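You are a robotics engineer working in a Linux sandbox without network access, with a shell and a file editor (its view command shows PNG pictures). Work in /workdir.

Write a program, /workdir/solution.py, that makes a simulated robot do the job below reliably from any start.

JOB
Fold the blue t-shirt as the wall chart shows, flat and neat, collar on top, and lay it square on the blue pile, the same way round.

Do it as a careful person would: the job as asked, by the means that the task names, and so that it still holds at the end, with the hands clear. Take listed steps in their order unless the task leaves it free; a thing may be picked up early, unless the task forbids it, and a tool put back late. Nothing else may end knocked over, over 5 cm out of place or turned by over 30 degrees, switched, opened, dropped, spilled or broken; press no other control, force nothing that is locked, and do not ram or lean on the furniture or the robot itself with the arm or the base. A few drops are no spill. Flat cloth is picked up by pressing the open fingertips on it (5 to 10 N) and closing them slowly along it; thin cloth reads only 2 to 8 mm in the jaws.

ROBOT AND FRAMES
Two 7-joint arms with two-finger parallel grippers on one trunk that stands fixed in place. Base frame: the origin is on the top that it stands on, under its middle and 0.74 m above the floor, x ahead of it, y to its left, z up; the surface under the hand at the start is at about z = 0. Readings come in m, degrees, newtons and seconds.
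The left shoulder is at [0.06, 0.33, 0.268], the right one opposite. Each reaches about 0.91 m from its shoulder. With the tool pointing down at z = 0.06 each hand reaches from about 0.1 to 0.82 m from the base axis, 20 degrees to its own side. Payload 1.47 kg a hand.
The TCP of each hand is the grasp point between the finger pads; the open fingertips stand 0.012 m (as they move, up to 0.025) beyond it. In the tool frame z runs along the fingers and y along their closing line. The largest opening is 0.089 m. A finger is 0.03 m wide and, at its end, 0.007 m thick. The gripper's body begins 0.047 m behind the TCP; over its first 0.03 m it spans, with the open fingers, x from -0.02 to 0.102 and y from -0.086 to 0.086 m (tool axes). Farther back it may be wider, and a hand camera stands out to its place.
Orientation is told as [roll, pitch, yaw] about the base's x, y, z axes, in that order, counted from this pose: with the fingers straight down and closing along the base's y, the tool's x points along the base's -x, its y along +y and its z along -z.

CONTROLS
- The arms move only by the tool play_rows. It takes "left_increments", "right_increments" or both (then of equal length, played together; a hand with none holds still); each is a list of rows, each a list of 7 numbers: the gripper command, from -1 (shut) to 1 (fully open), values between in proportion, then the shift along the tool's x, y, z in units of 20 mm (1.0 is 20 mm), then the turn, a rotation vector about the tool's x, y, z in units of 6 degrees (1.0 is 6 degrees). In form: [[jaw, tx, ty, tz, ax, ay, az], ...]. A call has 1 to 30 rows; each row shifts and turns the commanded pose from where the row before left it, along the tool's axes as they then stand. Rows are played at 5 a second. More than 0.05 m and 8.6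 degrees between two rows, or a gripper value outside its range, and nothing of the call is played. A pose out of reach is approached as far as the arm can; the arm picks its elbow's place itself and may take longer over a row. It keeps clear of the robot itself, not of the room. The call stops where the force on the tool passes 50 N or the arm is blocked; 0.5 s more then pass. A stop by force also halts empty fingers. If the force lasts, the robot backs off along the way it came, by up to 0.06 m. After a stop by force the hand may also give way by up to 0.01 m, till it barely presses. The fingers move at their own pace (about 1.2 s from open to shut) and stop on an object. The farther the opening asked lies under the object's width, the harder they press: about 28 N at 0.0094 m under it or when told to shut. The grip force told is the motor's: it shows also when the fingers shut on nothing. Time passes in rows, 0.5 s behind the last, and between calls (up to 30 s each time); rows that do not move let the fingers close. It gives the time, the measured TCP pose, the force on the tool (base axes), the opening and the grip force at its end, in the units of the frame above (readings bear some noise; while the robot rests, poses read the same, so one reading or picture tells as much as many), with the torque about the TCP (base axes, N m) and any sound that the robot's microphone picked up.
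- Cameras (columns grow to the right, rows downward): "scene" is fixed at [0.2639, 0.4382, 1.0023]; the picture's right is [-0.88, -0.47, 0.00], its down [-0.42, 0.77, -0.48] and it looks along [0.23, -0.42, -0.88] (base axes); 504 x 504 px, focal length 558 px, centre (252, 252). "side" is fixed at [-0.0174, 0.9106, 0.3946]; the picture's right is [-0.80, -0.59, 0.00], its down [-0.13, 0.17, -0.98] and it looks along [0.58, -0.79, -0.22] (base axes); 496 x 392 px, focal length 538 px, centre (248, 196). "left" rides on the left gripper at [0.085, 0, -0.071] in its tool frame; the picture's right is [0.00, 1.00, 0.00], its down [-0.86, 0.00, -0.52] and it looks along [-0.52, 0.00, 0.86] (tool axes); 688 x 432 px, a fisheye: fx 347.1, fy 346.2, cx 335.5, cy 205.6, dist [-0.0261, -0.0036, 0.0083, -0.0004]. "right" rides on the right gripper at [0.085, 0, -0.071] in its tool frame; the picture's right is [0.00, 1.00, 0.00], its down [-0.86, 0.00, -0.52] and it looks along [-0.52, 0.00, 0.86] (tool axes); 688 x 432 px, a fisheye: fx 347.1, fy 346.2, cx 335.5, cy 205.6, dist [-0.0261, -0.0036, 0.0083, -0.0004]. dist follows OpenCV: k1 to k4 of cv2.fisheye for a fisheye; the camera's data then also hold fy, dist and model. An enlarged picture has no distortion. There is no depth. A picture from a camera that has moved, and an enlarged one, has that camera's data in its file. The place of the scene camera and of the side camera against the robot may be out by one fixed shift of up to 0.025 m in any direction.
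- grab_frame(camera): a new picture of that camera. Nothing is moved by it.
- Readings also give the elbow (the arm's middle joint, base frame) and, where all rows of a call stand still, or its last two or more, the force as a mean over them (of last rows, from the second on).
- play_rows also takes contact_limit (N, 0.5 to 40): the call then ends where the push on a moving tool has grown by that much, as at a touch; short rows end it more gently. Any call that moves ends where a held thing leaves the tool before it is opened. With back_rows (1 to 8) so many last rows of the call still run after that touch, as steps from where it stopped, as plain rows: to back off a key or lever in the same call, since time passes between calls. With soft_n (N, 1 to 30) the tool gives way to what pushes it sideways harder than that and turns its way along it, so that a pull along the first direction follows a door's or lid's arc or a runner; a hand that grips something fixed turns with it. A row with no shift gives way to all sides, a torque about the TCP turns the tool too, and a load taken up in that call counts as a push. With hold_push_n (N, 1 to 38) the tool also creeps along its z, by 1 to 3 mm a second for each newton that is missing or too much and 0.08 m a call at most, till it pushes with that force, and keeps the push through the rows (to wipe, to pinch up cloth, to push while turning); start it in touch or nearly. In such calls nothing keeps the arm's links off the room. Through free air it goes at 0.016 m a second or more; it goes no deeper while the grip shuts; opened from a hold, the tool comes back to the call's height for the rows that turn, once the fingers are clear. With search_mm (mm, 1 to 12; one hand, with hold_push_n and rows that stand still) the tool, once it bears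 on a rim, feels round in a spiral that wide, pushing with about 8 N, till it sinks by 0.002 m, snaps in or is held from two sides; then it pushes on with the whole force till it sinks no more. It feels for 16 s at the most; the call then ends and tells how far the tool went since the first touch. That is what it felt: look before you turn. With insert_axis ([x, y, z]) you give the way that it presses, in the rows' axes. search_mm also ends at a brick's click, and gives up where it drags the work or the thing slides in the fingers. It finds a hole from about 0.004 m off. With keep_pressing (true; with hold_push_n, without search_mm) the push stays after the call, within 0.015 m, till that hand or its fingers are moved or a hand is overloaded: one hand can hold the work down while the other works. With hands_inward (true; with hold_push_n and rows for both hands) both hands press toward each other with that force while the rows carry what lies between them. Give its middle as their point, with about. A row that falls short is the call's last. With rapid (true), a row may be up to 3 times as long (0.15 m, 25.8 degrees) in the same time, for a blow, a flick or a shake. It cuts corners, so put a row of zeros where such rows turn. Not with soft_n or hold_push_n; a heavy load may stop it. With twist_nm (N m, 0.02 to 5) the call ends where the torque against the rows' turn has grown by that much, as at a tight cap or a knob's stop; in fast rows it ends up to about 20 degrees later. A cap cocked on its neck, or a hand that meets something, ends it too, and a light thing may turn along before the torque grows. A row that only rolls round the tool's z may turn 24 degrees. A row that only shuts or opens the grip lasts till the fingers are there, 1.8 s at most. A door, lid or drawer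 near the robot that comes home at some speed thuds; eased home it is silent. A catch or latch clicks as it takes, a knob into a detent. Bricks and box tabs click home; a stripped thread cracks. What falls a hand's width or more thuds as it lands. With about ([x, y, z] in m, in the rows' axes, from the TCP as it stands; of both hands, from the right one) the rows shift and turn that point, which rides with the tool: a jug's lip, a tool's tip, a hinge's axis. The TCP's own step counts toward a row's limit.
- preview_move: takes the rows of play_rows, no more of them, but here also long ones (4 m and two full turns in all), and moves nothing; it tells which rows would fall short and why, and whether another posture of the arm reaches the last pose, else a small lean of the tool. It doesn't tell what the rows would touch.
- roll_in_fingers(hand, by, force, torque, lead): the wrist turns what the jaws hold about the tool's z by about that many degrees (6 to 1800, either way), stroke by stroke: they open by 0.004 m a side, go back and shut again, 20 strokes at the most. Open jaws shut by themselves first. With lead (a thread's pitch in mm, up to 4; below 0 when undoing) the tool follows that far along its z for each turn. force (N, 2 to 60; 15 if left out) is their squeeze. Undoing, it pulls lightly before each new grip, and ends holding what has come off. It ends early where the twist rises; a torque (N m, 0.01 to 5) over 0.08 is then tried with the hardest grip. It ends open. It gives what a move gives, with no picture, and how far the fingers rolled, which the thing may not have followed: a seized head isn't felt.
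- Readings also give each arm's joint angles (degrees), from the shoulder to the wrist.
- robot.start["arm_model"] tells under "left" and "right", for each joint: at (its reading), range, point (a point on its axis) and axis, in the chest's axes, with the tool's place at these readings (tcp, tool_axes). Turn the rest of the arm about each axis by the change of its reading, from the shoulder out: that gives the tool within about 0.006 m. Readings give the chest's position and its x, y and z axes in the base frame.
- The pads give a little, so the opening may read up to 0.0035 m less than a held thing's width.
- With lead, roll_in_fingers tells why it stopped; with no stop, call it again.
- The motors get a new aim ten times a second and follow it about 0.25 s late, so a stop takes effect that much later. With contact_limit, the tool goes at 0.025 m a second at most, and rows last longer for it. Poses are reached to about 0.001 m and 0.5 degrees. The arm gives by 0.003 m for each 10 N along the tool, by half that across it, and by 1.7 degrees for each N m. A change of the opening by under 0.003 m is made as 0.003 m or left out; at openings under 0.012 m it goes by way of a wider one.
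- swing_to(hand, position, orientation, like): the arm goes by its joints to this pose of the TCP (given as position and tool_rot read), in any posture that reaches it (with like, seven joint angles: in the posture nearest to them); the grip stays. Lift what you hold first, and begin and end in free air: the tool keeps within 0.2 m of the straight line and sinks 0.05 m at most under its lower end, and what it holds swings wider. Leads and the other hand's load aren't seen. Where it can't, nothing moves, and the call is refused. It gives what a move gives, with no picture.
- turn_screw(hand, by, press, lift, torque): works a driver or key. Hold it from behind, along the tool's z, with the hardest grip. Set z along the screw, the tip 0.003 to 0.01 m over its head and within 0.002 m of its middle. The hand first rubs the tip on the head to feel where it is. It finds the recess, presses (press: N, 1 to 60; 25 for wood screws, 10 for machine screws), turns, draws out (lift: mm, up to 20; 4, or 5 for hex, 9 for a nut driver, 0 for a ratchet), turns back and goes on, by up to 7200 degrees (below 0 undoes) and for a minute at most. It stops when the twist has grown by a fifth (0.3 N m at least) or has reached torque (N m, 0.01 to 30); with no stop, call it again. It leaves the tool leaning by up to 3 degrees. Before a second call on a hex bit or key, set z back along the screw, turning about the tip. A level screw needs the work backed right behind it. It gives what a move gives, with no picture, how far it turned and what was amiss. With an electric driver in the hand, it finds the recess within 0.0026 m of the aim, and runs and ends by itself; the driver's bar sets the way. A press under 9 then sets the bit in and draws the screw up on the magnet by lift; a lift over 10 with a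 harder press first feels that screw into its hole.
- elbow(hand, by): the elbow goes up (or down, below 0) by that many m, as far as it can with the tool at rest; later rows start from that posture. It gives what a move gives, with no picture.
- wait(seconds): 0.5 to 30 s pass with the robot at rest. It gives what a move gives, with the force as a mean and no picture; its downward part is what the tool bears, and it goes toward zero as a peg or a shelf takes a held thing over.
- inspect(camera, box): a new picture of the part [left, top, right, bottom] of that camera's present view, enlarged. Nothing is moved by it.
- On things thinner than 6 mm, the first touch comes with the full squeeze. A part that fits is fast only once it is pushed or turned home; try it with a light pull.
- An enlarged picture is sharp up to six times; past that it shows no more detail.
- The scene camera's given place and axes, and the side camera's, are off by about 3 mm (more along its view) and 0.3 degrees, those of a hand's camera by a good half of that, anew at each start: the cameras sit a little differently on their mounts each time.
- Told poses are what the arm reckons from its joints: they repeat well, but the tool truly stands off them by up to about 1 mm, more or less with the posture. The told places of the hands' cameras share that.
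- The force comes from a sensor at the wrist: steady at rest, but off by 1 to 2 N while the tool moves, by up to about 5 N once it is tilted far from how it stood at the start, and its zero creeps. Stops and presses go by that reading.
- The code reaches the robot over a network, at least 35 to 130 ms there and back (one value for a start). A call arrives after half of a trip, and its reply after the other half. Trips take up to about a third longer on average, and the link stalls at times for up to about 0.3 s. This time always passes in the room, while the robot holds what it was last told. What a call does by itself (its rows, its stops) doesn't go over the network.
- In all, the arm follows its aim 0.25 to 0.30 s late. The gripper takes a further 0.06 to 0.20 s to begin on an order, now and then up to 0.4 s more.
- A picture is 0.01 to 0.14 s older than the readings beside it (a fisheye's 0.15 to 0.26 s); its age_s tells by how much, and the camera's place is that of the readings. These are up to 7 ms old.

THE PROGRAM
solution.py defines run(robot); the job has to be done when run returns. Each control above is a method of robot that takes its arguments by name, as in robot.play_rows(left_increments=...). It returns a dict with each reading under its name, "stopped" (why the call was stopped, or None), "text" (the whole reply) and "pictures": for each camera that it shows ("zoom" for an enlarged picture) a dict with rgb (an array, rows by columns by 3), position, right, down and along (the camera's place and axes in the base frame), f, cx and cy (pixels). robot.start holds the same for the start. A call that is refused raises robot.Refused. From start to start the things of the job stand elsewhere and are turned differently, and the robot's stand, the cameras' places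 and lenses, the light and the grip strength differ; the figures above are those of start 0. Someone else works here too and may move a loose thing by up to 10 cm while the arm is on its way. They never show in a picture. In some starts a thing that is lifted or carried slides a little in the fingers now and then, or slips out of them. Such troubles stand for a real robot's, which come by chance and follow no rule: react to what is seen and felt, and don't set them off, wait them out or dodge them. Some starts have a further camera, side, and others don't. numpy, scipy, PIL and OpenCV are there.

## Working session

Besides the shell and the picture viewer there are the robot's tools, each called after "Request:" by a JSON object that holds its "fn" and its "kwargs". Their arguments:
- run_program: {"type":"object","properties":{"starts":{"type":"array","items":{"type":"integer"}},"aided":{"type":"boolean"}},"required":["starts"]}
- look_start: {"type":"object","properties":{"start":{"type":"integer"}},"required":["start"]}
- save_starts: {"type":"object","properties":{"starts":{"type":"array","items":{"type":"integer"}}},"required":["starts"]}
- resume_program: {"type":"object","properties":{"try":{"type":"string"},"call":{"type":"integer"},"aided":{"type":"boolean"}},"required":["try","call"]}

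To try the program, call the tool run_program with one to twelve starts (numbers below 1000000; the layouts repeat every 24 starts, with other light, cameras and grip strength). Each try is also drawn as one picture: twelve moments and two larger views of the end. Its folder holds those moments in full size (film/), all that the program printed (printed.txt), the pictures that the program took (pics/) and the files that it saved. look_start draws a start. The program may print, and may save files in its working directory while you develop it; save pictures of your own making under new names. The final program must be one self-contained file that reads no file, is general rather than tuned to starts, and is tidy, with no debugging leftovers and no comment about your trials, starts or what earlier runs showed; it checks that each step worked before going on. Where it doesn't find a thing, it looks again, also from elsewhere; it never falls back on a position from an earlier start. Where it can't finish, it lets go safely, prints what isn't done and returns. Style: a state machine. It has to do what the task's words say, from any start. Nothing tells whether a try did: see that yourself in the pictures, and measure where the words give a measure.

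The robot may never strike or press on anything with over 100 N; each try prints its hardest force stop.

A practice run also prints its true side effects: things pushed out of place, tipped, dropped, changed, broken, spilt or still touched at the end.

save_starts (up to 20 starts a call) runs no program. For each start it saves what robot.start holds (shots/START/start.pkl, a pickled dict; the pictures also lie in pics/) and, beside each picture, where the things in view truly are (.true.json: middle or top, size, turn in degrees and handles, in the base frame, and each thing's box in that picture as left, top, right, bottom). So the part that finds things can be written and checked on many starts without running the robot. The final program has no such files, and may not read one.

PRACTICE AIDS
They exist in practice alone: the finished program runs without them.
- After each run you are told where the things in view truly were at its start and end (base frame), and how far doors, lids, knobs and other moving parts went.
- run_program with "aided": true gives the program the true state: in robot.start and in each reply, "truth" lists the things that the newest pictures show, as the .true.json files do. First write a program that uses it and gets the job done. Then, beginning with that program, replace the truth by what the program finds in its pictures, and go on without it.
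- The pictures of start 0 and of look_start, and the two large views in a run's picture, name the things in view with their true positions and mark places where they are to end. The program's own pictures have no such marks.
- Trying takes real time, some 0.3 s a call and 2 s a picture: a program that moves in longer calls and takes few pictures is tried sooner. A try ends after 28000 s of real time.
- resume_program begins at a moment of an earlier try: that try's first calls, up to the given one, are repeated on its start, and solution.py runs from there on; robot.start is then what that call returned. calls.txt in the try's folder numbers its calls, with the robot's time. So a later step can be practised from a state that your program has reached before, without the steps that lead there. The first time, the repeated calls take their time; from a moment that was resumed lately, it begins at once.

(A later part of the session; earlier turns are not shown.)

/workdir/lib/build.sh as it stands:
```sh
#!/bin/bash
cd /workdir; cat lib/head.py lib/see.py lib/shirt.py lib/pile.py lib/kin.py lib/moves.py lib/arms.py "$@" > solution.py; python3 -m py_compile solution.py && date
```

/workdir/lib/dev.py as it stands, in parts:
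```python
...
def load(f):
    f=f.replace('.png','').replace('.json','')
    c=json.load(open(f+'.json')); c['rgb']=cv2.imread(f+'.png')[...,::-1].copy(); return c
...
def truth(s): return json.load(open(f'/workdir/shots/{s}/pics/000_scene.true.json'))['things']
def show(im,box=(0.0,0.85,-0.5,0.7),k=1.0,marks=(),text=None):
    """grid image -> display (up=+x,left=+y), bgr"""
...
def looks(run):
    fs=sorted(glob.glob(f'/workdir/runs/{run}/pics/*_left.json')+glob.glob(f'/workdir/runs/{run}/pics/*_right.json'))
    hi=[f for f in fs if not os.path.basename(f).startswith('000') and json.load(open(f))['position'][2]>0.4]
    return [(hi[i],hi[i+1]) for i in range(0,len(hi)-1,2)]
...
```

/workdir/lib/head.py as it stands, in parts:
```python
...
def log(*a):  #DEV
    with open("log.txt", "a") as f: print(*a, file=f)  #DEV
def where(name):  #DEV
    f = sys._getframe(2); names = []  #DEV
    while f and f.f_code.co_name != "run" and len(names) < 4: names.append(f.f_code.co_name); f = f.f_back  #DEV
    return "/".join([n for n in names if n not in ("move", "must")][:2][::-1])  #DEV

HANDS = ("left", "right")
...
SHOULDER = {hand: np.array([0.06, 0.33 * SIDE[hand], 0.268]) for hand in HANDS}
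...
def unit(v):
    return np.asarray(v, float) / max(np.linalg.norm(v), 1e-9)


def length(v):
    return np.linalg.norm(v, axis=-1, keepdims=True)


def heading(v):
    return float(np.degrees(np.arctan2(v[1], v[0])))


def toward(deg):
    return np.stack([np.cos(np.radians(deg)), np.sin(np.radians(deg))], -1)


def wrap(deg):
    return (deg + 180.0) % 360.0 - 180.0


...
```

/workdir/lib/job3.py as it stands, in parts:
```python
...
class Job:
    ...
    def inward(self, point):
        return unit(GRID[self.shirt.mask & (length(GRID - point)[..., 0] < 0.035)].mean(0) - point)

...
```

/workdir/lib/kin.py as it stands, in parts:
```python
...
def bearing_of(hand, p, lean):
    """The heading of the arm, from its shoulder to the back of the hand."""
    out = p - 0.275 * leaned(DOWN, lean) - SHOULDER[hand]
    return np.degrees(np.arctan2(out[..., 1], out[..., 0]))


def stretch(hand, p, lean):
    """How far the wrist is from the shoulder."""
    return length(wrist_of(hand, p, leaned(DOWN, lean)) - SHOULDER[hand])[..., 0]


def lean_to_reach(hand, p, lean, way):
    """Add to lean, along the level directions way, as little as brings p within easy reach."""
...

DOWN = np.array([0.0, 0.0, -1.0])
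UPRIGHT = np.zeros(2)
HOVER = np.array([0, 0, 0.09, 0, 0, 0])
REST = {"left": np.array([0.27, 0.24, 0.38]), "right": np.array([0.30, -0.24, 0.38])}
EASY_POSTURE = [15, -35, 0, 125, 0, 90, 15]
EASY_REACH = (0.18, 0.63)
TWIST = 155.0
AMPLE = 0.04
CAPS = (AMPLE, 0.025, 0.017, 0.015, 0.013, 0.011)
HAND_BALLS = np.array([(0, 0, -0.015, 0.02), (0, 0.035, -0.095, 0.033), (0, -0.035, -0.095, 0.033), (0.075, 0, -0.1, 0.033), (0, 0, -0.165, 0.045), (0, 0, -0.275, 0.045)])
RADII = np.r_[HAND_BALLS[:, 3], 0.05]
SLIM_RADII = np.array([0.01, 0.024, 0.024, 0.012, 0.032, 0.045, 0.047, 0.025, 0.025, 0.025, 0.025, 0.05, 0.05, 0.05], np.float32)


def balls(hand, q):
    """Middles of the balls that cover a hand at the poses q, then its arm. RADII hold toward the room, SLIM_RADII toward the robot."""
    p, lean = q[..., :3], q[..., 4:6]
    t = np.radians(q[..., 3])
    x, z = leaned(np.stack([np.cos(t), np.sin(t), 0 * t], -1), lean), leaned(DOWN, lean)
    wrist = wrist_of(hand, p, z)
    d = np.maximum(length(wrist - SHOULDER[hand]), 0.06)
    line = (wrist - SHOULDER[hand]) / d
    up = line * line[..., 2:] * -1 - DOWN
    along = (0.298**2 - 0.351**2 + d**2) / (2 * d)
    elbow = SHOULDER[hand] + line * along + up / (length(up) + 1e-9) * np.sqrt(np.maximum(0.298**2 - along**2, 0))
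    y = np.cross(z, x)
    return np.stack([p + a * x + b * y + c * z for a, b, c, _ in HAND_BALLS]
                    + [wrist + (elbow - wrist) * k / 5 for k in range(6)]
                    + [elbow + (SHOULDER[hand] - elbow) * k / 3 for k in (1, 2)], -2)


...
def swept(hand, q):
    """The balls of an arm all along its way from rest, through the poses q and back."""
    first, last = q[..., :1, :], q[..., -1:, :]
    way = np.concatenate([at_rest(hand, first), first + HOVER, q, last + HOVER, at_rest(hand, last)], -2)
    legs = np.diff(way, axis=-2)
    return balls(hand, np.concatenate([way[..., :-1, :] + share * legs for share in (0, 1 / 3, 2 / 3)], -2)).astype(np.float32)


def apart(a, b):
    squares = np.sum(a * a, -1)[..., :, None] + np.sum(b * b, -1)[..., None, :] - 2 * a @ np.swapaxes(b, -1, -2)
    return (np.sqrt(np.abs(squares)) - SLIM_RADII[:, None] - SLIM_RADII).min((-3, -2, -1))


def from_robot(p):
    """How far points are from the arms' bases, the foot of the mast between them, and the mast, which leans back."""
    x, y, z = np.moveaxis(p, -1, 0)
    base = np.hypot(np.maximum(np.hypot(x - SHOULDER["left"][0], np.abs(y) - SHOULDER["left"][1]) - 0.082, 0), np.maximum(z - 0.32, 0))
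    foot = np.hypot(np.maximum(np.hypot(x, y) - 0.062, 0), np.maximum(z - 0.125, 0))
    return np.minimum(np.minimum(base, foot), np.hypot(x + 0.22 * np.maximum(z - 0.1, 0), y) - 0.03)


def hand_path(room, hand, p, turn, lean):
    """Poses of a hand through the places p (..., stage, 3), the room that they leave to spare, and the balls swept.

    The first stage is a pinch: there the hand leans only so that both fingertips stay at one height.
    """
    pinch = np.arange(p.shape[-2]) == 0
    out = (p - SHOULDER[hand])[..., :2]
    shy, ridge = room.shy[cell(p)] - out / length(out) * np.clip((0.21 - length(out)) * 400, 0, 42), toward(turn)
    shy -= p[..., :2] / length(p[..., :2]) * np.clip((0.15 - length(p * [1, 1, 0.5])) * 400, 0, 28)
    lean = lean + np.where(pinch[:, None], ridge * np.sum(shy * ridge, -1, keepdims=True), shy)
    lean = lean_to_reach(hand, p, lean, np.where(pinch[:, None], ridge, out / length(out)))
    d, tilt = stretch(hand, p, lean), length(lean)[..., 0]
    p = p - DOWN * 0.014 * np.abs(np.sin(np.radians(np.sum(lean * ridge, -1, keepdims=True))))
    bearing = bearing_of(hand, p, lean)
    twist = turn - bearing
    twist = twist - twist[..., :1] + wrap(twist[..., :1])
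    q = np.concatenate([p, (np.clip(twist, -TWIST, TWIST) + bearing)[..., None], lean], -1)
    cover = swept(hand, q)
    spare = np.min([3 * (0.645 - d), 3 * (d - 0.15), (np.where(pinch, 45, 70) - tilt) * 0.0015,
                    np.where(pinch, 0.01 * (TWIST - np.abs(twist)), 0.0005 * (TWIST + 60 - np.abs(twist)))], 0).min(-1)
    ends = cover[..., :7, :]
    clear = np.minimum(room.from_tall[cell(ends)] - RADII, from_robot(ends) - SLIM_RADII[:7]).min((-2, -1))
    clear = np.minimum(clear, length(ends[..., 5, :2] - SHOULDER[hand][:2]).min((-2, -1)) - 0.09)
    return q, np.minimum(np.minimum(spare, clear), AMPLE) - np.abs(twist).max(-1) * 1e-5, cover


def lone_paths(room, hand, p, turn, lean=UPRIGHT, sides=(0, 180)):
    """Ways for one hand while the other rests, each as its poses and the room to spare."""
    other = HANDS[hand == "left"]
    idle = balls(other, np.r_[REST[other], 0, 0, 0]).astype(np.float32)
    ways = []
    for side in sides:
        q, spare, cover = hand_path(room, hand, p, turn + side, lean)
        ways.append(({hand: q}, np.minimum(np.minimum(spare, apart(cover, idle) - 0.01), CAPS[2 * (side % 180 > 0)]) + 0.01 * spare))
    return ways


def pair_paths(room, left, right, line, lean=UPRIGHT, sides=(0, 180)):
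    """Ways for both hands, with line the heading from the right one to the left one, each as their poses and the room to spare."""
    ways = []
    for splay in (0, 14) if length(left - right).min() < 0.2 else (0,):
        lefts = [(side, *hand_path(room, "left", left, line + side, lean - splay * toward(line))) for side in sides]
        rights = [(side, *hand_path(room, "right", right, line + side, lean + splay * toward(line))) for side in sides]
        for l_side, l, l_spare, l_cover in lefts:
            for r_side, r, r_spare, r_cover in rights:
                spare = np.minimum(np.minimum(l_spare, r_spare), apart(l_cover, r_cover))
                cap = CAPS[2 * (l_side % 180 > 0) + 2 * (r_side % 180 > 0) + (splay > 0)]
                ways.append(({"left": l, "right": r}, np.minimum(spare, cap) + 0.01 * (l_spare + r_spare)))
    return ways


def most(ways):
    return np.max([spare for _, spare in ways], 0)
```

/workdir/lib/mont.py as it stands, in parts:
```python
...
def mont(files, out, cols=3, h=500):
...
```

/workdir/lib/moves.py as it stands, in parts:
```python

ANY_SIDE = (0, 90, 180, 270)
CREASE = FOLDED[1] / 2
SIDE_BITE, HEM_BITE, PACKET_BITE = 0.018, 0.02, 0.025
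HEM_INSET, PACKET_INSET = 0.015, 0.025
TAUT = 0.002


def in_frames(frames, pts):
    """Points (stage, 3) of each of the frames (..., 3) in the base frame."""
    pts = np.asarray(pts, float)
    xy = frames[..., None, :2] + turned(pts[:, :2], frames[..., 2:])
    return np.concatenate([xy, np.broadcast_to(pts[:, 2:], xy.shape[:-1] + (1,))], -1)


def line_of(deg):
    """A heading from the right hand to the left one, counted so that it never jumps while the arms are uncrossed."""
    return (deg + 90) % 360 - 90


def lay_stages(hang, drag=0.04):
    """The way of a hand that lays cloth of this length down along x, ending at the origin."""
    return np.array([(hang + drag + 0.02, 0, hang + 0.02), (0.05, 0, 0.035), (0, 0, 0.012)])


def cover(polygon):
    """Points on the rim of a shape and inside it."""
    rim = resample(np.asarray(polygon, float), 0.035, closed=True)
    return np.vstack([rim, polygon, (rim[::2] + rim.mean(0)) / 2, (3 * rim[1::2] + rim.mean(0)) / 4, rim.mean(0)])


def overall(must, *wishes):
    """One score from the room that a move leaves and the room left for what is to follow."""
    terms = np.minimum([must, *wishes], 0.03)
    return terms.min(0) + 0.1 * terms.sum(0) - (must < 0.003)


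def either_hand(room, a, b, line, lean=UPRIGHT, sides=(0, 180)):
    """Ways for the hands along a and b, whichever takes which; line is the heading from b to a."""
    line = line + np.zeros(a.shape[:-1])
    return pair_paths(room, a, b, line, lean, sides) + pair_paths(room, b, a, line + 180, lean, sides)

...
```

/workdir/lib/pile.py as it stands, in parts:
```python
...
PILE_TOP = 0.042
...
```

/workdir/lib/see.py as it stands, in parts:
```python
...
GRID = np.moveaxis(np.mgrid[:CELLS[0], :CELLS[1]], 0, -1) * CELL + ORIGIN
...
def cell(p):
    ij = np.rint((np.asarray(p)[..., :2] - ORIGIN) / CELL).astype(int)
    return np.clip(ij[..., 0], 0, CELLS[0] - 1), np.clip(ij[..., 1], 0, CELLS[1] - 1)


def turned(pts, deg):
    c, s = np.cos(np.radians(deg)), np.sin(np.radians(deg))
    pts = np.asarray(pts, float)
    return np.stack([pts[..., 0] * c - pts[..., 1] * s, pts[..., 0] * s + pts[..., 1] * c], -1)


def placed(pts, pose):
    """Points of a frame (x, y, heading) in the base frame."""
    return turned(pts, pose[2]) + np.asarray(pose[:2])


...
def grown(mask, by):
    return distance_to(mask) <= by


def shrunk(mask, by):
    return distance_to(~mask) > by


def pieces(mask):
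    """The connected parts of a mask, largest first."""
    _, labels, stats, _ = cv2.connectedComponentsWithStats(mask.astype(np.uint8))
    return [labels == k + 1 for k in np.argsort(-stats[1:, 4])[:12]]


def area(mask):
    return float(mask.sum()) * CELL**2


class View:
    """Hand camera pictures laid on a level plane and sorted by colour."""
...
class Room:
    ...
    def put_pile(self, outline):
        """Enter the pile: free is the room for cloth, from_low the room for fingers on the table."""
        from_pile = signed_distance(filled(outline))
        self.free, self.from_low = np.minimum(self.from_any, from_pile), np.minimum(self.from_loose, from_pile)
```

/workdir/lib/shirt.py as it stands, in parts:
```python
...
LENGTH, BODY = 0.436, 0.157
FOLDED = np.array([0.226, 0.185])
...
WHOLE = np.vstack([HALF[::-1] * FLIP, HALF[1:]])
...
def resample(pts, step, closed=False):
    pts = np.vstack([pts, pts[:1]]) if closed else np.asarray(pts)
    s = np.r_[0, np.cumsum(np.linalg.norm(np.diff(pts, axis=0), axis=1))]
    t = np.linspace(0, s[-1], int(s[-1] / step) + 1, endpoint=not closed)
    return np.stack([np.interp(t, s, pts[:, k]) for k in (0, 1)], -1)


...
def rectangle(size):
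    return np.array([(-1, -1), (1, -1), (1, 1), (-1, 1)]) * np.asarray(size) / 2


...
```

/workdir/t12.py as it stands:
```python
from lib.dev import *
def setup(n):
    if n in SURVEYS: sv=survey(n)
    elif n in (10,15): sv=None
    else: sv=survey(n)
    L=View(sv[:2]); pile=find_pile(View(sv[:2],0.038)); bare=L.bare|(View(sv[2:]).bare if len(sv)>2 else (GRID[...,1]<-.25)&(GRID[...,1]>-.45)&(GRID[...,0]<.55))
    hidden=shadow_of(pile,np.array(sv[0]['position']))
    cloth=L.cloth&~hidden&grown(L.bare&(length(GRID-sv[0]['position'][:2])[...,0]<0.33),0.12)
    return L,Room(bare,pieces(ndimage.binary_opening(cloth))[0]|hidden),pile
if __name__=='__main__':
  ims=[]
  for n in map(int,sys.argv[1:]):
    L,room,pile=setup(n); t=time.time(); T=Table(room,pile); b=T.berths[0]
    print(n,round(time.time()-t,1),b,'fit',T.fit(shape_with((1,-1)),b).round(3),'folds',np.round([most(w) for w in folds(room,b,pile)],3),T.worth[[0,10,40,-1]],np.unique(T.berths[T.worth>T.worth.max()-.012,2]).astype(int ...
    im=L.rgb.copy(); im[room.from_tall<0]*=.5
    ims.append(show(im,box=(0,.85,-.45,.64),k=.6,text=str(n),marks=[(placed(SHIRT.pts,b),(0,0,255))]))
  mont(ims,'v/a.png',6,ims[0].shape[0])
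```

```bash
cd /workdir && grep -h POSTURE runs/016*/log.txt; cat lib/e17.py; head -c 3500 runs/017*/log.txt
```

```text
POSTURE left [-113.7, 51.0, 159.7, 123.7, -16.4, 104.6, 105.7]
POSTURE right [-92.5, 54.6, 148.7, 119.1, -26.4, 109.2, 149.7]
POSTURE right [-82.9, 59.5, 147.3, 118.4, -30.5, 113.4, -19.2]
POSTURE left [85.6, -51.6, -24.6, 131.7, -19.4, 96.4, 19.9]
POSTURE left [-128.0, 47.1, 165.5, 123.4, -10.7, 102.7, 99.2]
POSTURE right [-77.0, 63.9, 147.3, 118.5, -33.3, 116.5, -5.7]
POSTURE left [-103.3, 54.4, 156.0, 123.0, -20.5, 107.7, 86.7]
POSTURE left [-115.6, 50.2, 160.4, 123.5, -15.7, 104.6, -110.0]
POSTURE right [-99.3, 51.9, 150.8, 119.6, -23.7, 106.8, 23.9]
POSTURE left [-118.4, 49.7, 161.3, 123.6, -14.5, 103.9, 88.7]
POSTURE right [-92.5, 54.9, 148.9, 119.3, -26.5, 109.3, -110.9]
POSTURE left [-8.1, -24.2, 17.1, 128.4, 6.9, 75.0, -8.4]
POSTURE right [-115.8, -77.7, 121.2, -3.0, 55.5, 103.3, 46.7]
POSTURE right [-101.0, 52.2, 151.2, 120.7, -23.1, 106.0, -12.7]
POSTURE left [-121.1, 49.3, 162.3, 123.7, -13.5, 103.5, 91.8]
POSTURE left [143.9, 56.5, -154.0, 122.7, 22.8, 109.2, -139.9]


def swivel(arms, hand):
    q = arms.pose(hand); w = wrist_of(hand, q[:3], leaned(DOWN, q[4:])) - SHOULDER[hand]; line = unit(w)
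    e = np.array(arms.now[hand + "_elbow"]) - SHOULDER[hand]; e -= line * (e @ line)
    up = unit(-DOWN - line * line[2])
    return round(np.degrees(np.arctan2(e @ np.cross(up, line), e @ up)))

def run(robot):
    A = Arms(robot)
    mode = int(abs(robot.start["left_position"][0]) * 1e4) % 1
    def tell(tag, h):
        log("J", tag, h[0], np.round(A.pose(h)[:4], 2), np.round(A.now[h + "_joint angles"]).astype(int).tolist(), "sw", swivel(A, h), "t", round(A.now["time"], 1))
    A.spin({hand: A.pose(hand)[3] - SIDE[hand] * A.now[hand + "_joint angles"][6] for hand in HANDS})
    A.move({hand: [*REST[hand], 0, 0, 0] for hand in HANDS})
    rng = np.random.default_rng(1)
    T = [(0.58, 0.45, 100), (0.456, 0.082, 91), (0.34, -0.3, 5), (0.6, 0.0, -100), (0.25, -0.1, 80), (0.5, 0.3, -120), (0.2, 0.1, -60), (0.55, -0.1, 0)]
    for mode in (0, 1):
        log("MODE", mode)
        for h in HANDS:
            for x, y, turn in T:
                if mode == 1: A.untangle(h)
                tell("rest", h)
                q = np.array([x, y * SIDE[h], 0.09, turn * SIDE[h], 0, 0])
                A.spin({h: at_rest(h, q)[3]}); tell(" spun", h)
                A.move({h: q}); tell("  there", h)
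                if mode == 1:
                    r = A.call("elbow", hand=h, by=0.3); tell("  elbow", h)
                A.move({h: [0.3, 0.2 * SIDE[h], 0.42, turn * SIDE[h] - 20 * SIDE[h], 0, 0]}); tell("  high", h)
                A.move({h: [0.55, 0.15 * SIDE[h], 0.09, turn * SIDE[h], 0, 0]}); tell("  laid", h)
                A.move({h: at_rest(h, A.pose(h))}); A.spin({h: 0.0})
            A.untangle(h)
#1 [2s t=2.1] spin  | l [0.358 0.294 0.315] [-29   0   0] F[-0.1, 0.2, -0.2] w88.8 | r [ 0.384 -0.077  0.32 ] [38  0  0] F[0.0, -0.3, -0.6] w88.8
#2 [5s t=4.6]   | l [0.27 0.24 0.38] [0 0 0] F[-0.2, 0.0, 0.0] w88.8 | r [ 0.301 -0.24   0.38 ] [0 0 0] F[0.1, 0.0, 0.0] w88.8
MODE 0
J rest l [0.27 0.24 0.38 0.1 ] [7, -46, 8, 124, 6, 101, 14] sw -13 t 4.6
#3 [6s t=5.9] spin  | l [0.27  0.241 0.38 ] [64  0  0] F[-0.3, 0.0, 0.1] w88.8 | r [ 0.301 -0.24   0.38 ] [0 0 0] F[0.1, -0.1, 0.0] w88.8
J  spun l [ 0.27  0.24  0.38 63.9 ] [-15, -50, 18, 124, 14, 104, 65] sw -31 t 5.9
#4 [10s t=8.8]   | l [0.582 0.447 0.089] [100   0   0] F[0.0, -0.1, 0.3] w88.8 | r [ 0.301 -0.24   0.38 ] [0 0 0] F[0.1, -0.1, 0.2] w88.8
J   there l [ 0.58  0.45  0.09 99.9 ] [-30, 21, 19, 111, -8, 50, 93] sw 8 t 8.8
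#5 [14s t=11.9]   | l [0.298 0.2   0.419] [80  0  0] F[-0.5, 0.2, 0.0] w88.8 | r [ 0.301 -0.24   0.38 ] [0 0 0] F[0.2, -0.1, 0.2] w88.8
J   high l [ 0.3   0.2   0.42 79.9 ] [-17, -41, 24, 111, 16, 106, 86] sw -34 t 11.9
#6 [17s t=14.6]   | l [0.549 0.148 0.09 ] [100   0   0] F[-0.3, 0.0, -0.1] w88.8 | r [ 0.301 -0.24   0.38 ] [0 0 0] F[0.0, 0.0, 0.0] w88.8
J   laid l [ 0.55  0.15  0.09 99.8 ] [-21, 24, 45, 113, -21, 51, 135] sw 19 t 14.6
#7 [21s t=17.3]   | l [0.27 0.24 0.38] [97  0  0] F[-0.5, 0.1, 0.1] w88.8 | r [ 0.301 -0.24   0.38 ] [0 0 0] F[0.2, 0.0, 0.0] w88.8
#8 [23s t=19.0] spin  | l [0.27  0.239 0.38 ] [0 0 0] F[-0.3, 0.1, 0.1] w88.8 | r [ 0.301 -0.24   0.38 ] [0 0 0] F[0.3, 0.1, 0.2] w88.8
J rest l [ 0.27  0.24  0.38 -0.4 ] [13, -45, 5, 124, 4, 101, 17] sw -8 t 19.0
#9 [25s t=20.7] spin  | l [0.27 0.24 0.38] [100   0   0] F[-0.4, 0.2, 0.3] w88.8 | r [ 0.301 -0.24   0.38 ] [0 0 0] F[0.0, 0.0, 0.1] w88.8
J  spun l [  0.27   0.24   0.38 100.3 ] [-21, -51, 21, 123, 17, 105, 97] sw -37 t 20.7
#10 [28s t=23.3]   | l [0.457 0.081 0.09 ] [91  0  0] F[-0.1, 0.2, 0.0] w88.8 | r [ 0.301 -0.24   0.38 ] [0 0 0] F[0.1, 0.0, 0.1] w88.8
J   there l [ 0.46  0.08  0.09 91.1 ] [-30, 19, 64, 126, -23, 48, 140] sw 19 t 23.3
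#11 [31s t=25.9]   | l [0.299 0.2   0.419] [71  1  0] F[-0.6, -0.1, 0.0] w88.8 | r [ 0.302 -0.239  0.38 ] [0 0 0] F[0.0, 0.1, 0.2] w88.8
J   high l [ 0.3   0.2   0.42 70.9 ] [-19, -42, 25, 111, 17, 106, 76] sw -36 t 25.9
#12 [34s t=28.8]   | l [0.546 0.151 0.088] [91 -1  0] F[-0.4, -0.1, 0.2] w88.8 | r [ 0.302 -0.239  0.38 ] [0 0 0] F[0.1, -0.1, 0.0] w88.8
J   laid l [ 0.55  0.15  0.09 90.9 ] [-24, 25, 48, 113, -24, 52, 128] sw 21 t 28.8
#13 [38s t=31.5]   | l [0.269 0.242 0.378] [88  1  0] F[0.0, 0.3, 0.1] w88.8 | r [ 0.302 -0.239  0.38 ] [0 0 0] F[0.1, -0.2, -0.1] w88.8
#14 [40s t=33.0] spin  | l [0.27  0.242 0.379] [0 0 0] F[-0.3, 0.2, 0.1] w88.8 | r [ 0.301 -0.239  0.38 ] [0 0 0] F[0.1, 0.2, 0.0] w88.8
J rest l [ 0.27  0.24  0.38 -0.1 ] [8, -46, 7, 124, 6, 101, 14] sw -11 t 33.0
#15 [42s t=34.3] spin  | l [0.27  0.242 0.379] [48  0  0] F[-0.1, -0.3, 0.0] w88.8 | r [ 0.302 -0.239  0.38 ] [0 0 0] F[0.0, 0.0, -0.2] w88.8
J  spun l [ 0.27  0.24  0.38 48.1 ] [-9, -49, 16, 124, 12, 103, 52] sw -26 t 34.3
#16 [46s t=37.1]   | l [ 0.314 -0.114  0.19 ] [20  0  0] F[-0.5, 0.0, 0.3] w88.8 | r [ 0.302 -0.239  0.38 ] [0 0 0] F[0.0, -0.1, -0.2] w88.8
   short 0.2143 [array([ -1.,  20.,  68., 108., -20.,  65.,  94.])]
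J   there l [ 0.31 -0.11  0.19 19.6 ] [-1, 20, 68, 108, -20, 65, 94] sw 21 t 37.1
#17 [48s t=39.8]   | l [0.3   0.199 0.421] [-15   0   0] F[-0.3, -0.3, 0.4] w88.8 | r [ 0.301 -0.239  0.38 ] [0 0 0] F[0.1, -0.1, 0.0] w88.8
J   high l [  0.3    0.2 
```

```bash
cd /workdir && python3 - <<'E'
s=open('lib/kin.py').read()
a=s.index('DOWN = np.array'); b=s.index('def balls')
s=s[:a]+'''DOWN = np.array([0.0, 0.0, -1.0])
UPRIGHT = np.zeros(2)
HOVER = np.array([0, 0, 0.09, 0, 0, 0])
REST = {"left": np.array([0.27, 0.24, 0.38]), "right": np.array([0.30, -0.24, 0.38])}
EASY_POSTURE = [15, -35, 0, 125, 0, 90, 15]
EASY_REACH = (0.18, 0.62)
TWIST = 155.0
GAP = 0.04
AMPLE = 0.04
CAPS = (AMPLE, 0.025, 0.017, 0.015, 0.013, 0.011)
HAND_BALLS = np.array([(0, 0, -0.015), (0, 0.04, -0.09), (0, -0.04, -0.09), (0.085, 0, -0.1), (0, 0, -0.115), (0, 0, -0.19), (0, 0, -0.275)])
RADII = np.array([0.02, 0.035, 0.035, 0.03, 0.048, 0.04, 0.045, 0.048, 0.025, 0.025, 0.025, 0.025, 0.05, 0.05, 0.05], np.float32)
SLIM_RADII = np.array([0.01, 0.02, 0.02, 0.014, 0.032, 0.032, 0.045, 0.047])


'''+s[b:]
s=s.replace('''    """Middles of the balls that cover a hand at the poses q, then its arm. RADII hold toward the room, SLIM_RADII toward the robot."""''','''    """Middles of the balls that cover a hand at the poses q, then its arm. They have RADII, but SLIM_RADII toward the trunk."""''')
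s=s.replace("for a, b, c, _ in HAND_BALLS","for a, b, c in HAND_BALLS").replace("- SLIM_RADII[:, None] - SLIM_RADII)","- RADII[:, None] - RADII)")
a=s.index('def hand_path'); b=s.index('def lone_paths')
s=s[:a]+'''def hand_path(room, hand, p, turn, lean):
    """Poses of a hand through the places p (..., stage, 3), the room that they leave to spare, and the balls swept.

    The first two stages are a pinch. The open hand lands at the first, moved onto its closing line, and shuts on its way to the
    second, so that only the outer finger sweeps. There it leans only so that both fingertips stay at one height.
    """
    pinch, p = np.arange(p.shape[-2]) < 2, p.copy()
    ridge = toward(turn) + 0 * p[..., :2]
    closing = turned(ridge[..., 0, :], 90)
    p[..., 0, :2] = p[..., 1, :2] - closing * np.clip(2 * np.sum(closing * (p[..., 1, :2] - p[..., 0, :2]), -1, keepdims=True), -GAP / 2, GAP / 2)
    out = (p - SHOULDER[hand])[..., :2]
    shy = room.shy[cell(p)] - out / length(out) * np.clip((0.21 - length(out)) * 400, 0, 42)
    shy -= p[..., :2] / length(p[..., :2]) * np.clip((0.15 - length(p * [1, 1, 0.5])) * 400, 0, 28)
    lean = lean + np.where(pinch[:, None], ridge * np.sum(shy * ridge, -1, keepdims=True), shy)
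    lean = lean_to_reach(hand, p, lean, np.where(pinch[:, None], ridge, out / length(out)))
    lean[..., 1, :] = lean[..., 0, :]
    d, tilt = stretch(hand, p, lean), length(lean)[..., 0]
    p = p - DOWN * 0.014 * np.abs(np.sin(np.radians(np.sum(lean * ridge, -1, keepdims=True))))
    bearing = bearing_of(hand, p, lean)
    twist = turn - bearing
    twist = twist - twist[..., :1] + wrap(twist[..., :1])
    q = np.concatenate([p, (np.clip(twist, -TWIST, TWIST) + bearing)[..., None], lean], -1)
    cover = swept(hand, q)
    spare = np.min([3 * (0.645 - d), 3 * (d - 0.15), (np.where(pinch, 42, 70) - tilt) * 0.001,
                    np.where(pinch, 0.01 * (TWIST - np.abs(twist)), 0.0005 * (TWIST + 60 - np.abs(twist))),
                    3 * (room.from_low[cell(p)] - 0.03) + (p[..., 2] > 0.04)], 0).min(-1)
    ends = cover[..., :len(SLIM_RADII), :]
    clear = np.minimum(room.from_tall[cell(ends)] - RADII[:len(SLIM_RADII)], from_robot(ends) - SLIM_RADII).min((-2, -1))
    clear = np.minimum(clear, length(ends[..., -2, :2] - SHOULDER[hand][:2]).min((-2, -1)) - 0.09)
    for barred_hand, pose in room.barred:
        clear -= 0.1 * (barred_hand == hand) * (length((q[..., 0, :4] - pose[:4]) * [1, 1, 0, 0.001])[..., 0] < 0.025)
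    return q, np.minimum(np.minimum(spare, clear), AMPLE) - np.abs(twist).max(-1) * 1e-5, cover


'''+s[b:]
s=s.replace("spare = np.minimum(np.minimum(l_spare, r_spare), apart(l_cover, r_cover))","spare = np.minimum(np.minimum(l_spare, r_spare), 2 * apart(l_cover, r_cover))")
open('lib/kin.py','w').write(s)

open('lib/moves.py','w').write('''ANY_SIDE = (0, 90, 180, 270)
CREASE = 0.088
PACKET = np.array([0.208, 0.183])
SIDE_BITE, HEM_BITE, PACKET_BITE = 0.018, 0.02, 0.023
HEM_INSET, PACKET_INSET = 0.015, 0.025
TAUT = 0.002
HEM_SLIDE, DRAW_LAG = 0.015, 0.012


def in_frames(frames, pts):
    """Points (stage, 3) of each of the frames (..., 3) in the base frame."""
    pts = np.asarray(pts, float)
    xy = frames[..., None, :2] + turned(pts[:, :2], frames[..., 2:])
    return np.concatenate([xy, np.broadcast_to(pts[:, 2:], xy.shape[:-1] + (1,))], -1)


def pinch_at(point, inward, z=0.003):
    """The two stages of a pinch at this point that sweeps the cloth inward."""
    return [(*np.subtract(point, np.multiply(inward, GAP / 2)), z), (*point, z)]


def line_of(deg):
    """A heading from the right hand to the left one, counted so that it never jumps while the arms are uncrossed."""
    return (deg + 90) % 360 - 90


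def lay_stages(hang, drag=0.04):
    """The way of a hand that lays cloth of this length down along x, ending at the origin."""
    return np.array([(hang + drag + 0.02, 0, hang + 0.02), (0.05, 0, 0.035), (0, 0, 0.012)])


def cover(polygon):
    """Points on the rim of a shape and inside it."""
    rim = resample(np.asarray(polygon, float), 0.035, closed=True)
    return np.vstack([rim, polygon, (rim[::2] + rim.mean(0)) / 2, (3 * rim[1::2] + rim.mean(0)) / 4, rim.mean(0)])


def overall(must, *wishes):
    """One score from the room that a move leaves and the room left for what is to follow."""
    terms = np.minimum([must, *wishes], 0.03)
    return terms.min(0) + 0.1 * terms.sum(0) - (must < 0.003)


def graspable(room, frames, point, middle):
    """The room left with the left hand pinching at this point of the frames, toward x = middle, and the right one at its mirror image."""
    stages = np.array(pinch_at(point, unit([middle - point[0], -point[1]])))
    left, right = (in_frames(frames, stages * [1, side, 1]) for side in (1, -1))
    return most(pair_paths(room, left, right, frames[..., 2:] + 90 * np.sign(point[1]), sides=ANY_SIDE))


def either_hand(room, a, b, line, lean=UPRIGHT):
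    """Ways for the hands along a and b, whichever takes which; line is the heading from b to a."""
    line = line + np.zeros(a.shape[:-1])
    return pair_paths(room, a, b, line, lean) + pair_paths(room, b, a, line + 180, lean)


def side_fold(room, poses, side, starts=((0.02, BODY - SIDE_BITE), (0.31, 0.175)), ends=(0.042, -0.012)):
    """Ways to take one side of the shirt by hem and sleeve, at starts, and to lay it over as far as ends."""
    arcs = []
    for (u, v), end in zip(starts, ends):
        rise = 0.35 * (v - end)
        over = [(u, side * (v + share * (end - v)), z) for share, z in ((0.33, 0.003 + rise), (0.67, 0.011 + rise), (1, 0.011))]
        arcs.append(in_frames(poses, pinch_at((u, side * v), (0, -side)) + over))
    return either_hand(room, arcs[1], arcs[0], poses[..., 2:])


def hem_fold(room, poses, starts=((HEM_BITE, CREASE - HEM_INSET), (HEM_BITE, HEM_INSET - CREASE)), end=(LENGTH, 0.0)):
    """Ways to take the hem by its corners, at starts, and to lay its middle on end."""
    half = (starts[0][1] - starts[1][1]) / 2 + TAUT
    arcs = []
    for (u, v), side in zip(starts, (1, -1)):
        far, to = end[0] - u, end[1] + side * half
        over = [(u + 0.004, v + side * TAUT, 0.022), (u + 0.42 * far, (v + to) / 2, 0.42 * far), (u + 0.58 * far, (v + to) / 2, 0.42 * far),
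                (end[0] - 0.03, to, 0.044), (end[0], to, 0.014)]
        arcs.append(in_frames(poses, pinch_at((u, v), (1, 0), 0.004) + over))
    lean = toward(poses[..., 2:]) * np.array([10, 10, 10, 0, 0, 0, 0])[:, None]
    return either_hand(room, *arcs, poses[..., 2:] + 90, lean)


def packet_lay(room, poses, targets, onto_pile, size=PACKET, starts=((PACKET_BITE, CREASE - PACKET_INSET), (PACKET_BITE, PACKET_INSET - CREASE)), flip=True):
    """Ways to lift the folded shirt by its fold and lay it on targets, turned over if flip.

    poses are at the middle of the fold and targets at the middle of the shirt.
    """
    hang, level = size[0] + 0.003, PILE_TOP * onto_pile
    high = hang + PILE_TOP + 0.035
    rest, drag = 0.008 - size[0] / 2, 0.04
    poses, targets = np.broadcast_arrays(poses, targets)
    arcs = []
    for (u, v), side in zip(starts, (1, -1)):
        wide = v + side * TAUT
        to = -wide if flip else wide
        up = pinch_at((u, v), (1, 0), 0.006) + [(u + 0.01, wide, 0.025), (u + 0.55 * hang, wide, 0.7 * hang), (u + 0.75 * hang, wide, high)]
        down = [(rest + hang + drag, to, high), (rest + hang + drag - 0.02, to, level + hang - 0.01), (rest + drag + 0.03, to, level + 0.054), (rest, to, level + 0.014)]
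        arcs.append(np.concatenate([in_frames(poses, up), in_frames(targets, down)], -2))
    lines = np.where(np.arange(9) < 5, line_of(poses[..., 2:] + (-90 if flip else 90)), line_of(targets[..., 2:] + 90))
    return pair_paths(room, *(arcs[::-1] if flip else arcs), lines)


def draw_ways(room, pose, targets, grips, way):
    """Ways to slide the cloth from pose to targets by the two points grips of its edge that faces along way."""
    middle = np.array([LENGTH / 2, 0])
    shares, heights = np.array([0, 0, 0.03, 0.5, 0.97, 1]), np.array([0.004, 0.004, 0.014, 0.014, 0.014, 0.01])
    ahead = np.outer([GAP / 2, 0, 0, DRAW_LAG, DRAW_LAG, DRAW_LAG], way)
    turn = pose[2] + shares * wrap(targets[:, 2:] - pose[2])
    centre = placed(middle, pose) + shares[:, None] * (targets[:, None, :2] + turned(middle, targets[:, 2:]) - placed(middle, pose))
    a, b = (np.dstack([centre + turned(grip + ahead - middle, turn), heights + 0 * turn]) for grip in np.asarray(grips))
    return either_hand(room, a, b, turn + heading(np.subtract(*grips)))


def packet_pose(poses):
    """The middle of the fold, once the hem of a shirt in these poses is up at its collar."""
    return np.concatenate([poses[..., :2] + turned([LENGTH + HEM_SLIDE - PACKET[0], 0], poses[..., 2]), poses[..., 2:]], -1)


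def folds(room, poses, pile, sides=(1, -1)):
    """The ways for the steps of the chart still to do, with the shirt face down in these poses and these sides still out."""
    return [*(side_fold(room, poses, side) for side in sides), hem_fold(room, poses), packet_lay(room, packet_pose(poses), pile, True)]


def prospects(room, poses, pile, sides=(1, -1)):
    """The room that the next fold leaves in these poses, and a smaller sum for the steps after it."""
    spares = np.array([most(ways) for ways in folds(room, poses, pile, sides)])
    spares[:len(sides)] = -np.sort(-spares[:len(sides)], 0)
    later = np.clip(spares[1:], -0.01, 0.022) - 0.022 - 0.008 * (spares[1:] < 0.003)
    return spares[0], np.array([0.6, 0.45, 0.3])[-len(spares) + 1:] @ later


def shape_with(sides):
    """The shirt's outline while these sides are still out."""
    return np.clip(WHOLE, [0, -0.205 if -1 in sides else -CREASE], [LENGTH, 0.205 if 1 in sides else CREASE])


class Hold:
    """The shirt as it hangs from two points of its pattern: x runs down, y toward the left hand's point."""

    def __init__(self, left, right):
        self.middle, self.across = (left + right) / 2, unit(left - right)
        self.sense = np.sign((np.array([LENGTH / 2, 0]) - self.middle) @ turned(self.across, -90))
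        self.down = turned(self.across, -90) * self.sense

    def __call__(self, pts):
        return (pts - self.middle) @ np.array([self.down, self.across]).T

    def laid(self, frames, side):
        """Poses of the pattern once it is laid in the frames, the left hand on this side of their x."""
        origin = frames[..., :2] + turned(self(np.zeros(2)) * [1, side], frames[..., 2])
        return np.concatenate([origin, wrap(frames[..., 2:] + heading([self.down[0], side * self.across[0]]))], -1)

    def frames(self, poses, side):
        """The frames in which to lay the shirt for its pattern to get these poses."""
        own = self.laid(np.zeros(3), side)
        turn = poses[..., 2] - own[2]
        return np.concatenate([poses[..., :2] - turned(own[:2], turn), turn[..., None]], -1)


class Table:
    """Where cloth can lie, and the berths: poses in which the shirt can be folded and turned onto the pile."""

    def __init__(self, room, pile):
        self.room, self.pile = room, pile
        room.put_pile(placed(rectangle(FOLDED + 0.015), pile))
        self.home = np.array([0.36, 0.1])
        reached = [(hand, (u, 0), 0.72) for hand in HANDS for u in (0, 0.31)]
        poses, fit = self.spots(shape_with((1, -1)), np.arange(60, 301, 10.0), reached, keep=60)
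        first, later = np.concatenate([prospects(room, part, pile) for part in np.array_split(poses, 10)], 1)
        worth = np.minimum(np.minimum(first, 2 * fit), 0.025) + later + 0.1 * fit - 3e-5 * np.abs(poses[:, 2] - 180)
        best = np.argsort(-worth)[:160]
        self.berths, self.worth = poses[best], worth[best]
        self.home = placed((LENGTH / 2, 0), self.berths[0])
        log("BERTHS", len(poses), *[f"{poses[k]} {first[k]:.3f} {later[k]:.3f} {fit[k]:.3f} |" for k in best[[0, 20, -1]]])  #DEV

    def fit(self, shape, frames):
        """The room that a shape has in each of the frames, less a little for lying far from the best berth."""
        off = length(frames[..., :2] + turned(np.mean(shape, 0), frames[..., 2]) - self.home)[..., 0]
        return np.minimum(self.room.free[cell(frames[..., None, :2] + turned(cover(shape), frames[..., 2:]))].min(-1), 0.03) - 0.1 * np.maximum(off - 0.12, 0)

    def spots(self, shape, headings, reached, keep=10):
        """For each heading the frames in which a shape has most room, and that room.

        reached lists hands, the points of the frame that they have to get to, and how far they may stretch for it.
        """
        xy = GRID[::10, ::10][self.room.free[::10, ::10] > 0]
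        frames = np.concatenate([np.broadcast_to(xy, (len(headings), *xy.shape)), np.broadcast_to(np.reshape(headings, (-1, 1, 1)), (len(headings), len(xy), 1))], -1)
        fit = rank = np.array([self.fit(shape, row) for row in frames])
        for hand, point, far in reached:
            p = frames[..., :2] + turned(point, frames[..., 2])
            d = length(p - SHOULDER[hand][:2])[..., 0]
            rank = np.min([rank, 0.5 * (far - d), d - 0.12, length(p)[..., 0] - 0.07, self.room.from_tall[cell(p)] - 0.025], 0)
        rank = rank - 0.03 * length(frames[..., :2] + turned(np.mean(shape, 0), frames[..., 2]) - self.home)[..., 0]
        best = np.arange(len(headings))[:, None], np.argsort(-rank, 1)[:, :keep]
        good = rank[best] > rank.max() - 0.07
        return frames[best][good], fit[best][good]


''')
E
sed -i 's/^FOLDED = .*/FOLDED = np.array([0.229, 0.189])/' lib/shirt.py; time python3 t12.py 0 1 2 3 4 5 6 7 8 9 11 12 13 14 16 17 18 19 20 21 22 23
```

```text
0 6.3 [  0.58   0.21 170.  ] fit 0.029 folds [ 0.039 -0.272  0.013  0.025] [-0.001 -0.015 -0.029 -0.067] [ 90 170 180]
1 5.2 [  0.44   0.29 220.  ] fit 0.01 folds [ 0.029 -0.036 -0.065 -0.035] [-0.042 -0.071 -0.085 -0.114] [ 60 220]
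2 6.3 [ 0.22 -0.15 80.  ] fit 0.006 folds [ 0.008  0.024  0.014 -0.073] [-0.015 -0.027 -0.038 -0.065] [ 60  70  80 220]
3 6.6 [  0.62  -0.07 130.  ] fit 0.011 folds [ 0.04  -0.182 -0.104 -0.029] [-0.032 -0.056 -0.069 -0.085] [130 140 250]
4 5.2 [ 0.32  0.07 80.  ] fit 0.027 folds [ 0.014  0.013  0.016 -0.011] [-0.008 -0.018 -0.029 -0.058] [ 70  80 180 190 270]
5 6.6 [  0.58   0.11 180.  ] fit 0.03 folds [0.034 0.022 0.022 0.022] [ 0.028  0.024  0.008 -0.007] [180 190]
6 5.7 [ 0.34  0.09 60.  ] fit 0.03 folds [ 0.04   0.018 -0.151 -0.186] [-0.01  -0.017 -0.028 -0.053] [ 60  70  80 150 160 170 180]
7 5.9 [  0.58   0.21 190.  ] fit 0.023 folds [0.038 0.027 0.011 0.025] [ 0.022  0.011 -0.001 -0.018] [ 60  70  90 100 110 180 190]
8 5.9 [  0.62   0.25 150.  ] fit 0.03 folds [ 0.04  -0.7   -0.     0.012] [-0.018 -0.025 -0.046 -0.093] [120 130 140 150]
9 6.1 [  0.58   0.09 180.  ] fit 0.03 folds [0.04  0.04  0.024 0.026] [0.028 0.026 0.02  0.003] [170 180 190]
11 5.5 [  0.5    0.07 170.  ] fit 0.022 folds [ 0.039  0.018 -0.113 -0.056] [-0.006 -0.018 -0.035 -0.052] [160 170 180]
12 5.7 [  0.58   0.15 180.  ] fit 0.022 folds [0.012 0.027 0.023 0.024] [ 0.021  0.006 -0.004 -0.022] [ 60 100 180 190 200]
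13 6.5 [  0.62   0.13 180.  ] fit 0.03 folds [0.034 0.035 0.025 0.009] [0.024 0.02  0.012 0.001] [ 70  90 100 110 140 150 160 180 190]
14 6.1 [  0.6    0.13 180.  ] fit 0.03 folds [0.04  0.04  0.024 0.026] [0.028 0.027 0.02  0.006] [ 90 100 110 150 160 170 180 190]
16 6.2 [  0.46   0.23 210.  ] fit 0.002 folds [ 0.033 -0.017 -0.038 -0.029] [-0.062 -0.086 -0.099 -0.124] [210]
17 5.8 [  0.58   0.15 180.  ] fit 0.02 folds [0.035 0.027 0.023 0.024] [ 0.027  0.013 -0.004 -0.023] [100 180 190]
18 6.0 [  0.62   0.13 180.  ] fit 0.03 folds [0.033 0.028 0.025 0.024] [0.028 0.028 0.025 0.01 ] [140 150 160 170 180 190 200]
19 4.5 [ 0.34  0.07 60.  ] fit 0.029 folds [ 0.04   0.022 -0.098 -0.139] [-0.007 -0.019 -0.028 -0.054] [ 60 120 150 160]
20 6.5 [  0.48   0.07 100.  ] fit 0.03 folds [ 0.006  0.026  0.02  -0.039] [ 0.001 -0.001 -0.009 -0.039] [ 90 100 160 170 180 190]
21 4.8 [  0.64   0.25 180.  ] fit 0.03 folds [ 0.032 -0.189 -0.037  0.026] [-0.014 -0.027 -0.031 -0.066] [ 60  70  90 180 190]
22 6.8 [  0.54   0.15 180.  ] fit 0.03 folds [0.032 0.016 0.005 0.021] [ 0.016 -0.005 -0.014 -0.03 ] [180]
23 6.5 [  0.54   0.15 180.  ] fit 0.03 folds [0.036 0.014 0.005 0.021] [ 0.015  0.003 -0.005 -0.019] [ 60 100 150 160 180 200]
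real	2m18.754s
user	2m17.535s
sys	0m1.254s
```

```bash
cd /workdir && cat > t19.py <<'E'
from t12 import *
ims=[]
for n in map(int,sys.argv[1:]):
    L,room,pile=setup(n); room.put_pile(placed(rectangle(FOLDED + 0.015), pile))
    im=L.rgb.copy(); im[room.free<0]*=[1,.75,.75]; im[room.from_tall<0]*=.5; im[room.from_loose<0]=(255,0,255)
    ims.append(show(im,box=(0,.85,-.55,.74),k=.6,text=str(n)))
mont(ims,'v/a.png',4,ims[0].shape[0])
E
python3 t19.py 0 1 2 3 4 6 8 11 19 20 21 22
```

```text
(no output)
```

View /workdir/v/a.png

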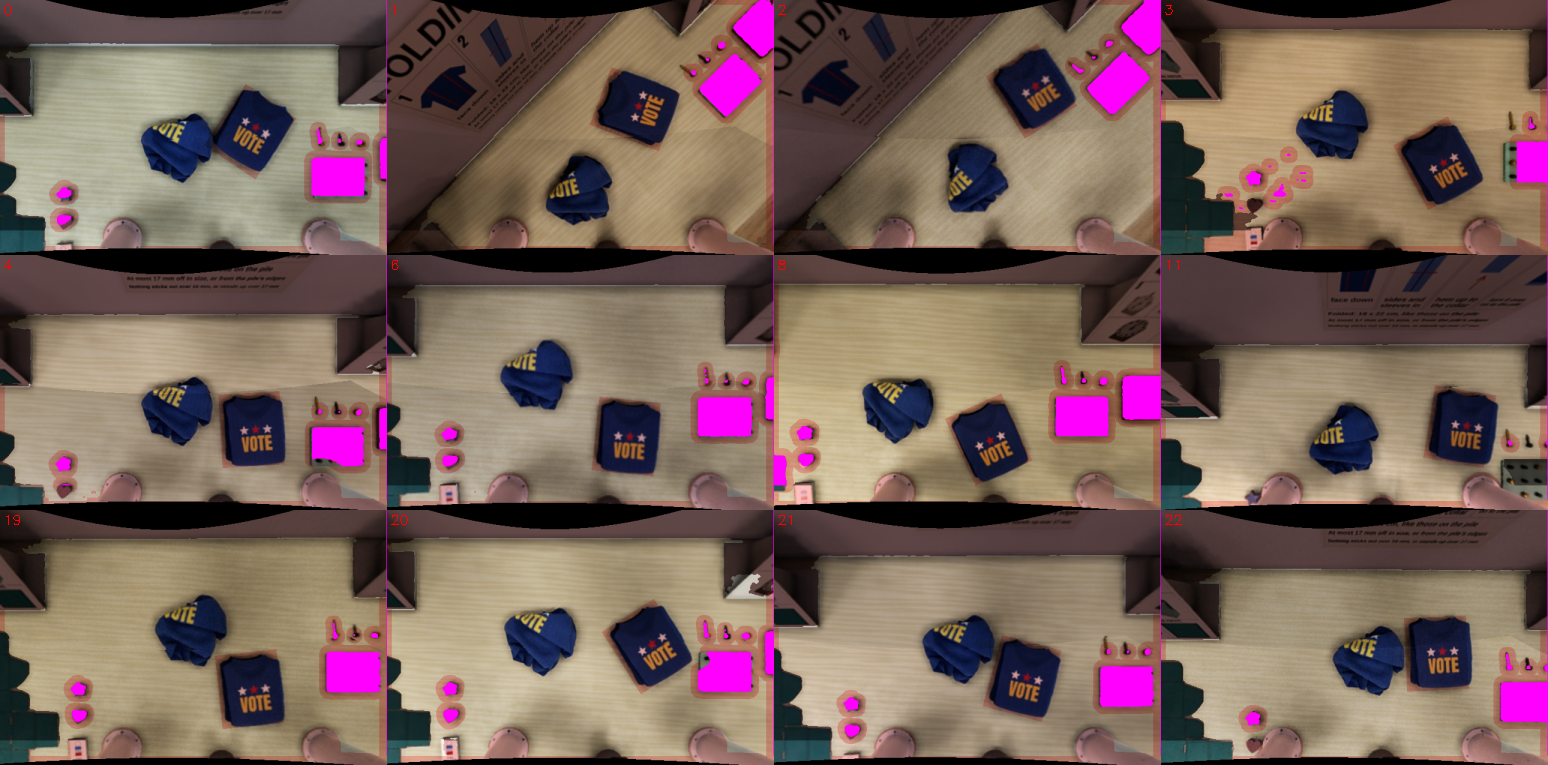

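```bash
cd /workdir && cat > t20.py <<'E'
from lib.runs import *
for run in sorted(glob.glob('runs/016_start*')+glob.glob('runs/008_start*')+glob.glob('runs/011_start*')):
    s=int(run.split('start')[1]); r=run[5:]
    try: pair=[load(f) for f in looks(r)[0]]
    except Exception: continue
    v=View(pair)
    rr,g,b=np.moveaxis(cv2.GaussianBlur(v.rgb,(0,0),0.6),-1,0)
    big=np.any([p for p in pieces(v.cloth) if area(p)>0.015],0)
    ring=v.seen&grown(big,0.08)&~grown(big,0.025)
    warm, green, light = np.log((rr + 4) / (b + 4)), np.log((g + 4) / np.sqrt((rr + 4) * (b + 4))), np.log(g + 4)
    warm, green, light = (x - np.median(x[ring]) for x in (warm, green, light))
    zone=(GRID[...,0]>.13)&(GRID[...,0]<.45)&(GRID[...,1]>0)&(GRID[...,1]<.4)&~grown(big,0.02)
    bad=zone&~v.bare; bad=grown(shrunk(bad,0.003),0.003)
    out=f'{r:12s} '
    if bad.any(): out+=f'a{area(bad)*1e4:.0f} {GRID[bad].mean(0)} rgb{np.median(v.rgb[bad],0)} w{np.percentile(warm[bad],[10,50,90])} g{np.percentile(green[bad],[10,50,90])} l{np.percentile(light[bad],[10,50,90])}'
    T=[t for t in truth(s%24) if 'heart' in t['name']]
    if T:
        m=length(GRID-T[0]['centre'][:2])[...,0]<0.012
        out+=f' heart {np.median(warm[m]):.2f} {np.median(green[m]):.2f} {np.median(light[m]):.2f}'
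    print(out)
E
python3 t20.py
```

```text
008_start12   heart -0.02 -0.24 -0.62
008_start13   heart -0.04 -0.24 -0.64
008_start14   heart 0.02 -0.26 -0.56
008_start17   heart -0.04 -0.25 -0.61
008_start18   heart -0.07 -0.24 -0.62
008_start23  
008_start3   a15 [0.223 0.327] rgb[188. 165. 132.] w[-0.13  -0.118 -0.11 ] g[-0.016 -0.012 -0.007] l[0.174 0.189 0.208] heart 0.02 -0.28 -0.66
008_start5   
008_start7    heart 0.01 -0.26 -0.54
008_start9    heart -0.13 -0.20 -0.68
011_start12   heart -0.04 -0.23 -0.62
011_start13   heart -0.04 -0.25 -0.66
011_start14   heart 0.03 -0.27 -0.54
011_start17   heart -0.03 -0.25 -0.55
011_start18   heart -0.07 -0.24 -0.70
011_start20   heart -0.04 -0.23 -0.73
011_start23  
011_start3    heart 0.01 -0.28 -0.63
011_start5   
011_start6    heart -0.05 -0.26 -0.72
011_start7   a5 [0.197 0.338] rgb[190. 186. 161.] w[-0.131 -0.121 -0.111] g[-0.029 -0.026 -0.021] l[0.177 0.186 0.201] heart 0.00 -0.26 -0.59
011_start9    heart -0.10 -0.21 -0.72
016_start24   heart 0.01 -0.27 -0.53
016_start25  a21 [0.428 0.377] rgb[192. 180. 170.] w[-0.269 -0.256 -0.237] g[-0.063 -0.058 -0.051] l[-0.11   0.035  0.061]
016_start28   heart 0.04 -0.27 -0.46
016_start29  
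016_start32   heart -0.02 -0.26 -0.72
016_start33   heart -0.06 -0.24 -0.62
016_start34  a2 [0.185 0.37 ] rgb[198. 181. 149.] w[-0.143 -0.137 -0.116] g[-0.02  -0.015 -0.009] l[0.215 0.276 0.286] heart 0.05 -0.30 -0.58
016_start35  
016_start39   heart -0.04 -0.24 -0.70
016_start42   heart 0.06 -0.27 -0.54
016_start43   heart -0.02 -0.25 -0.64
016_start45   heart -0.03 -0.25 -0.66
```

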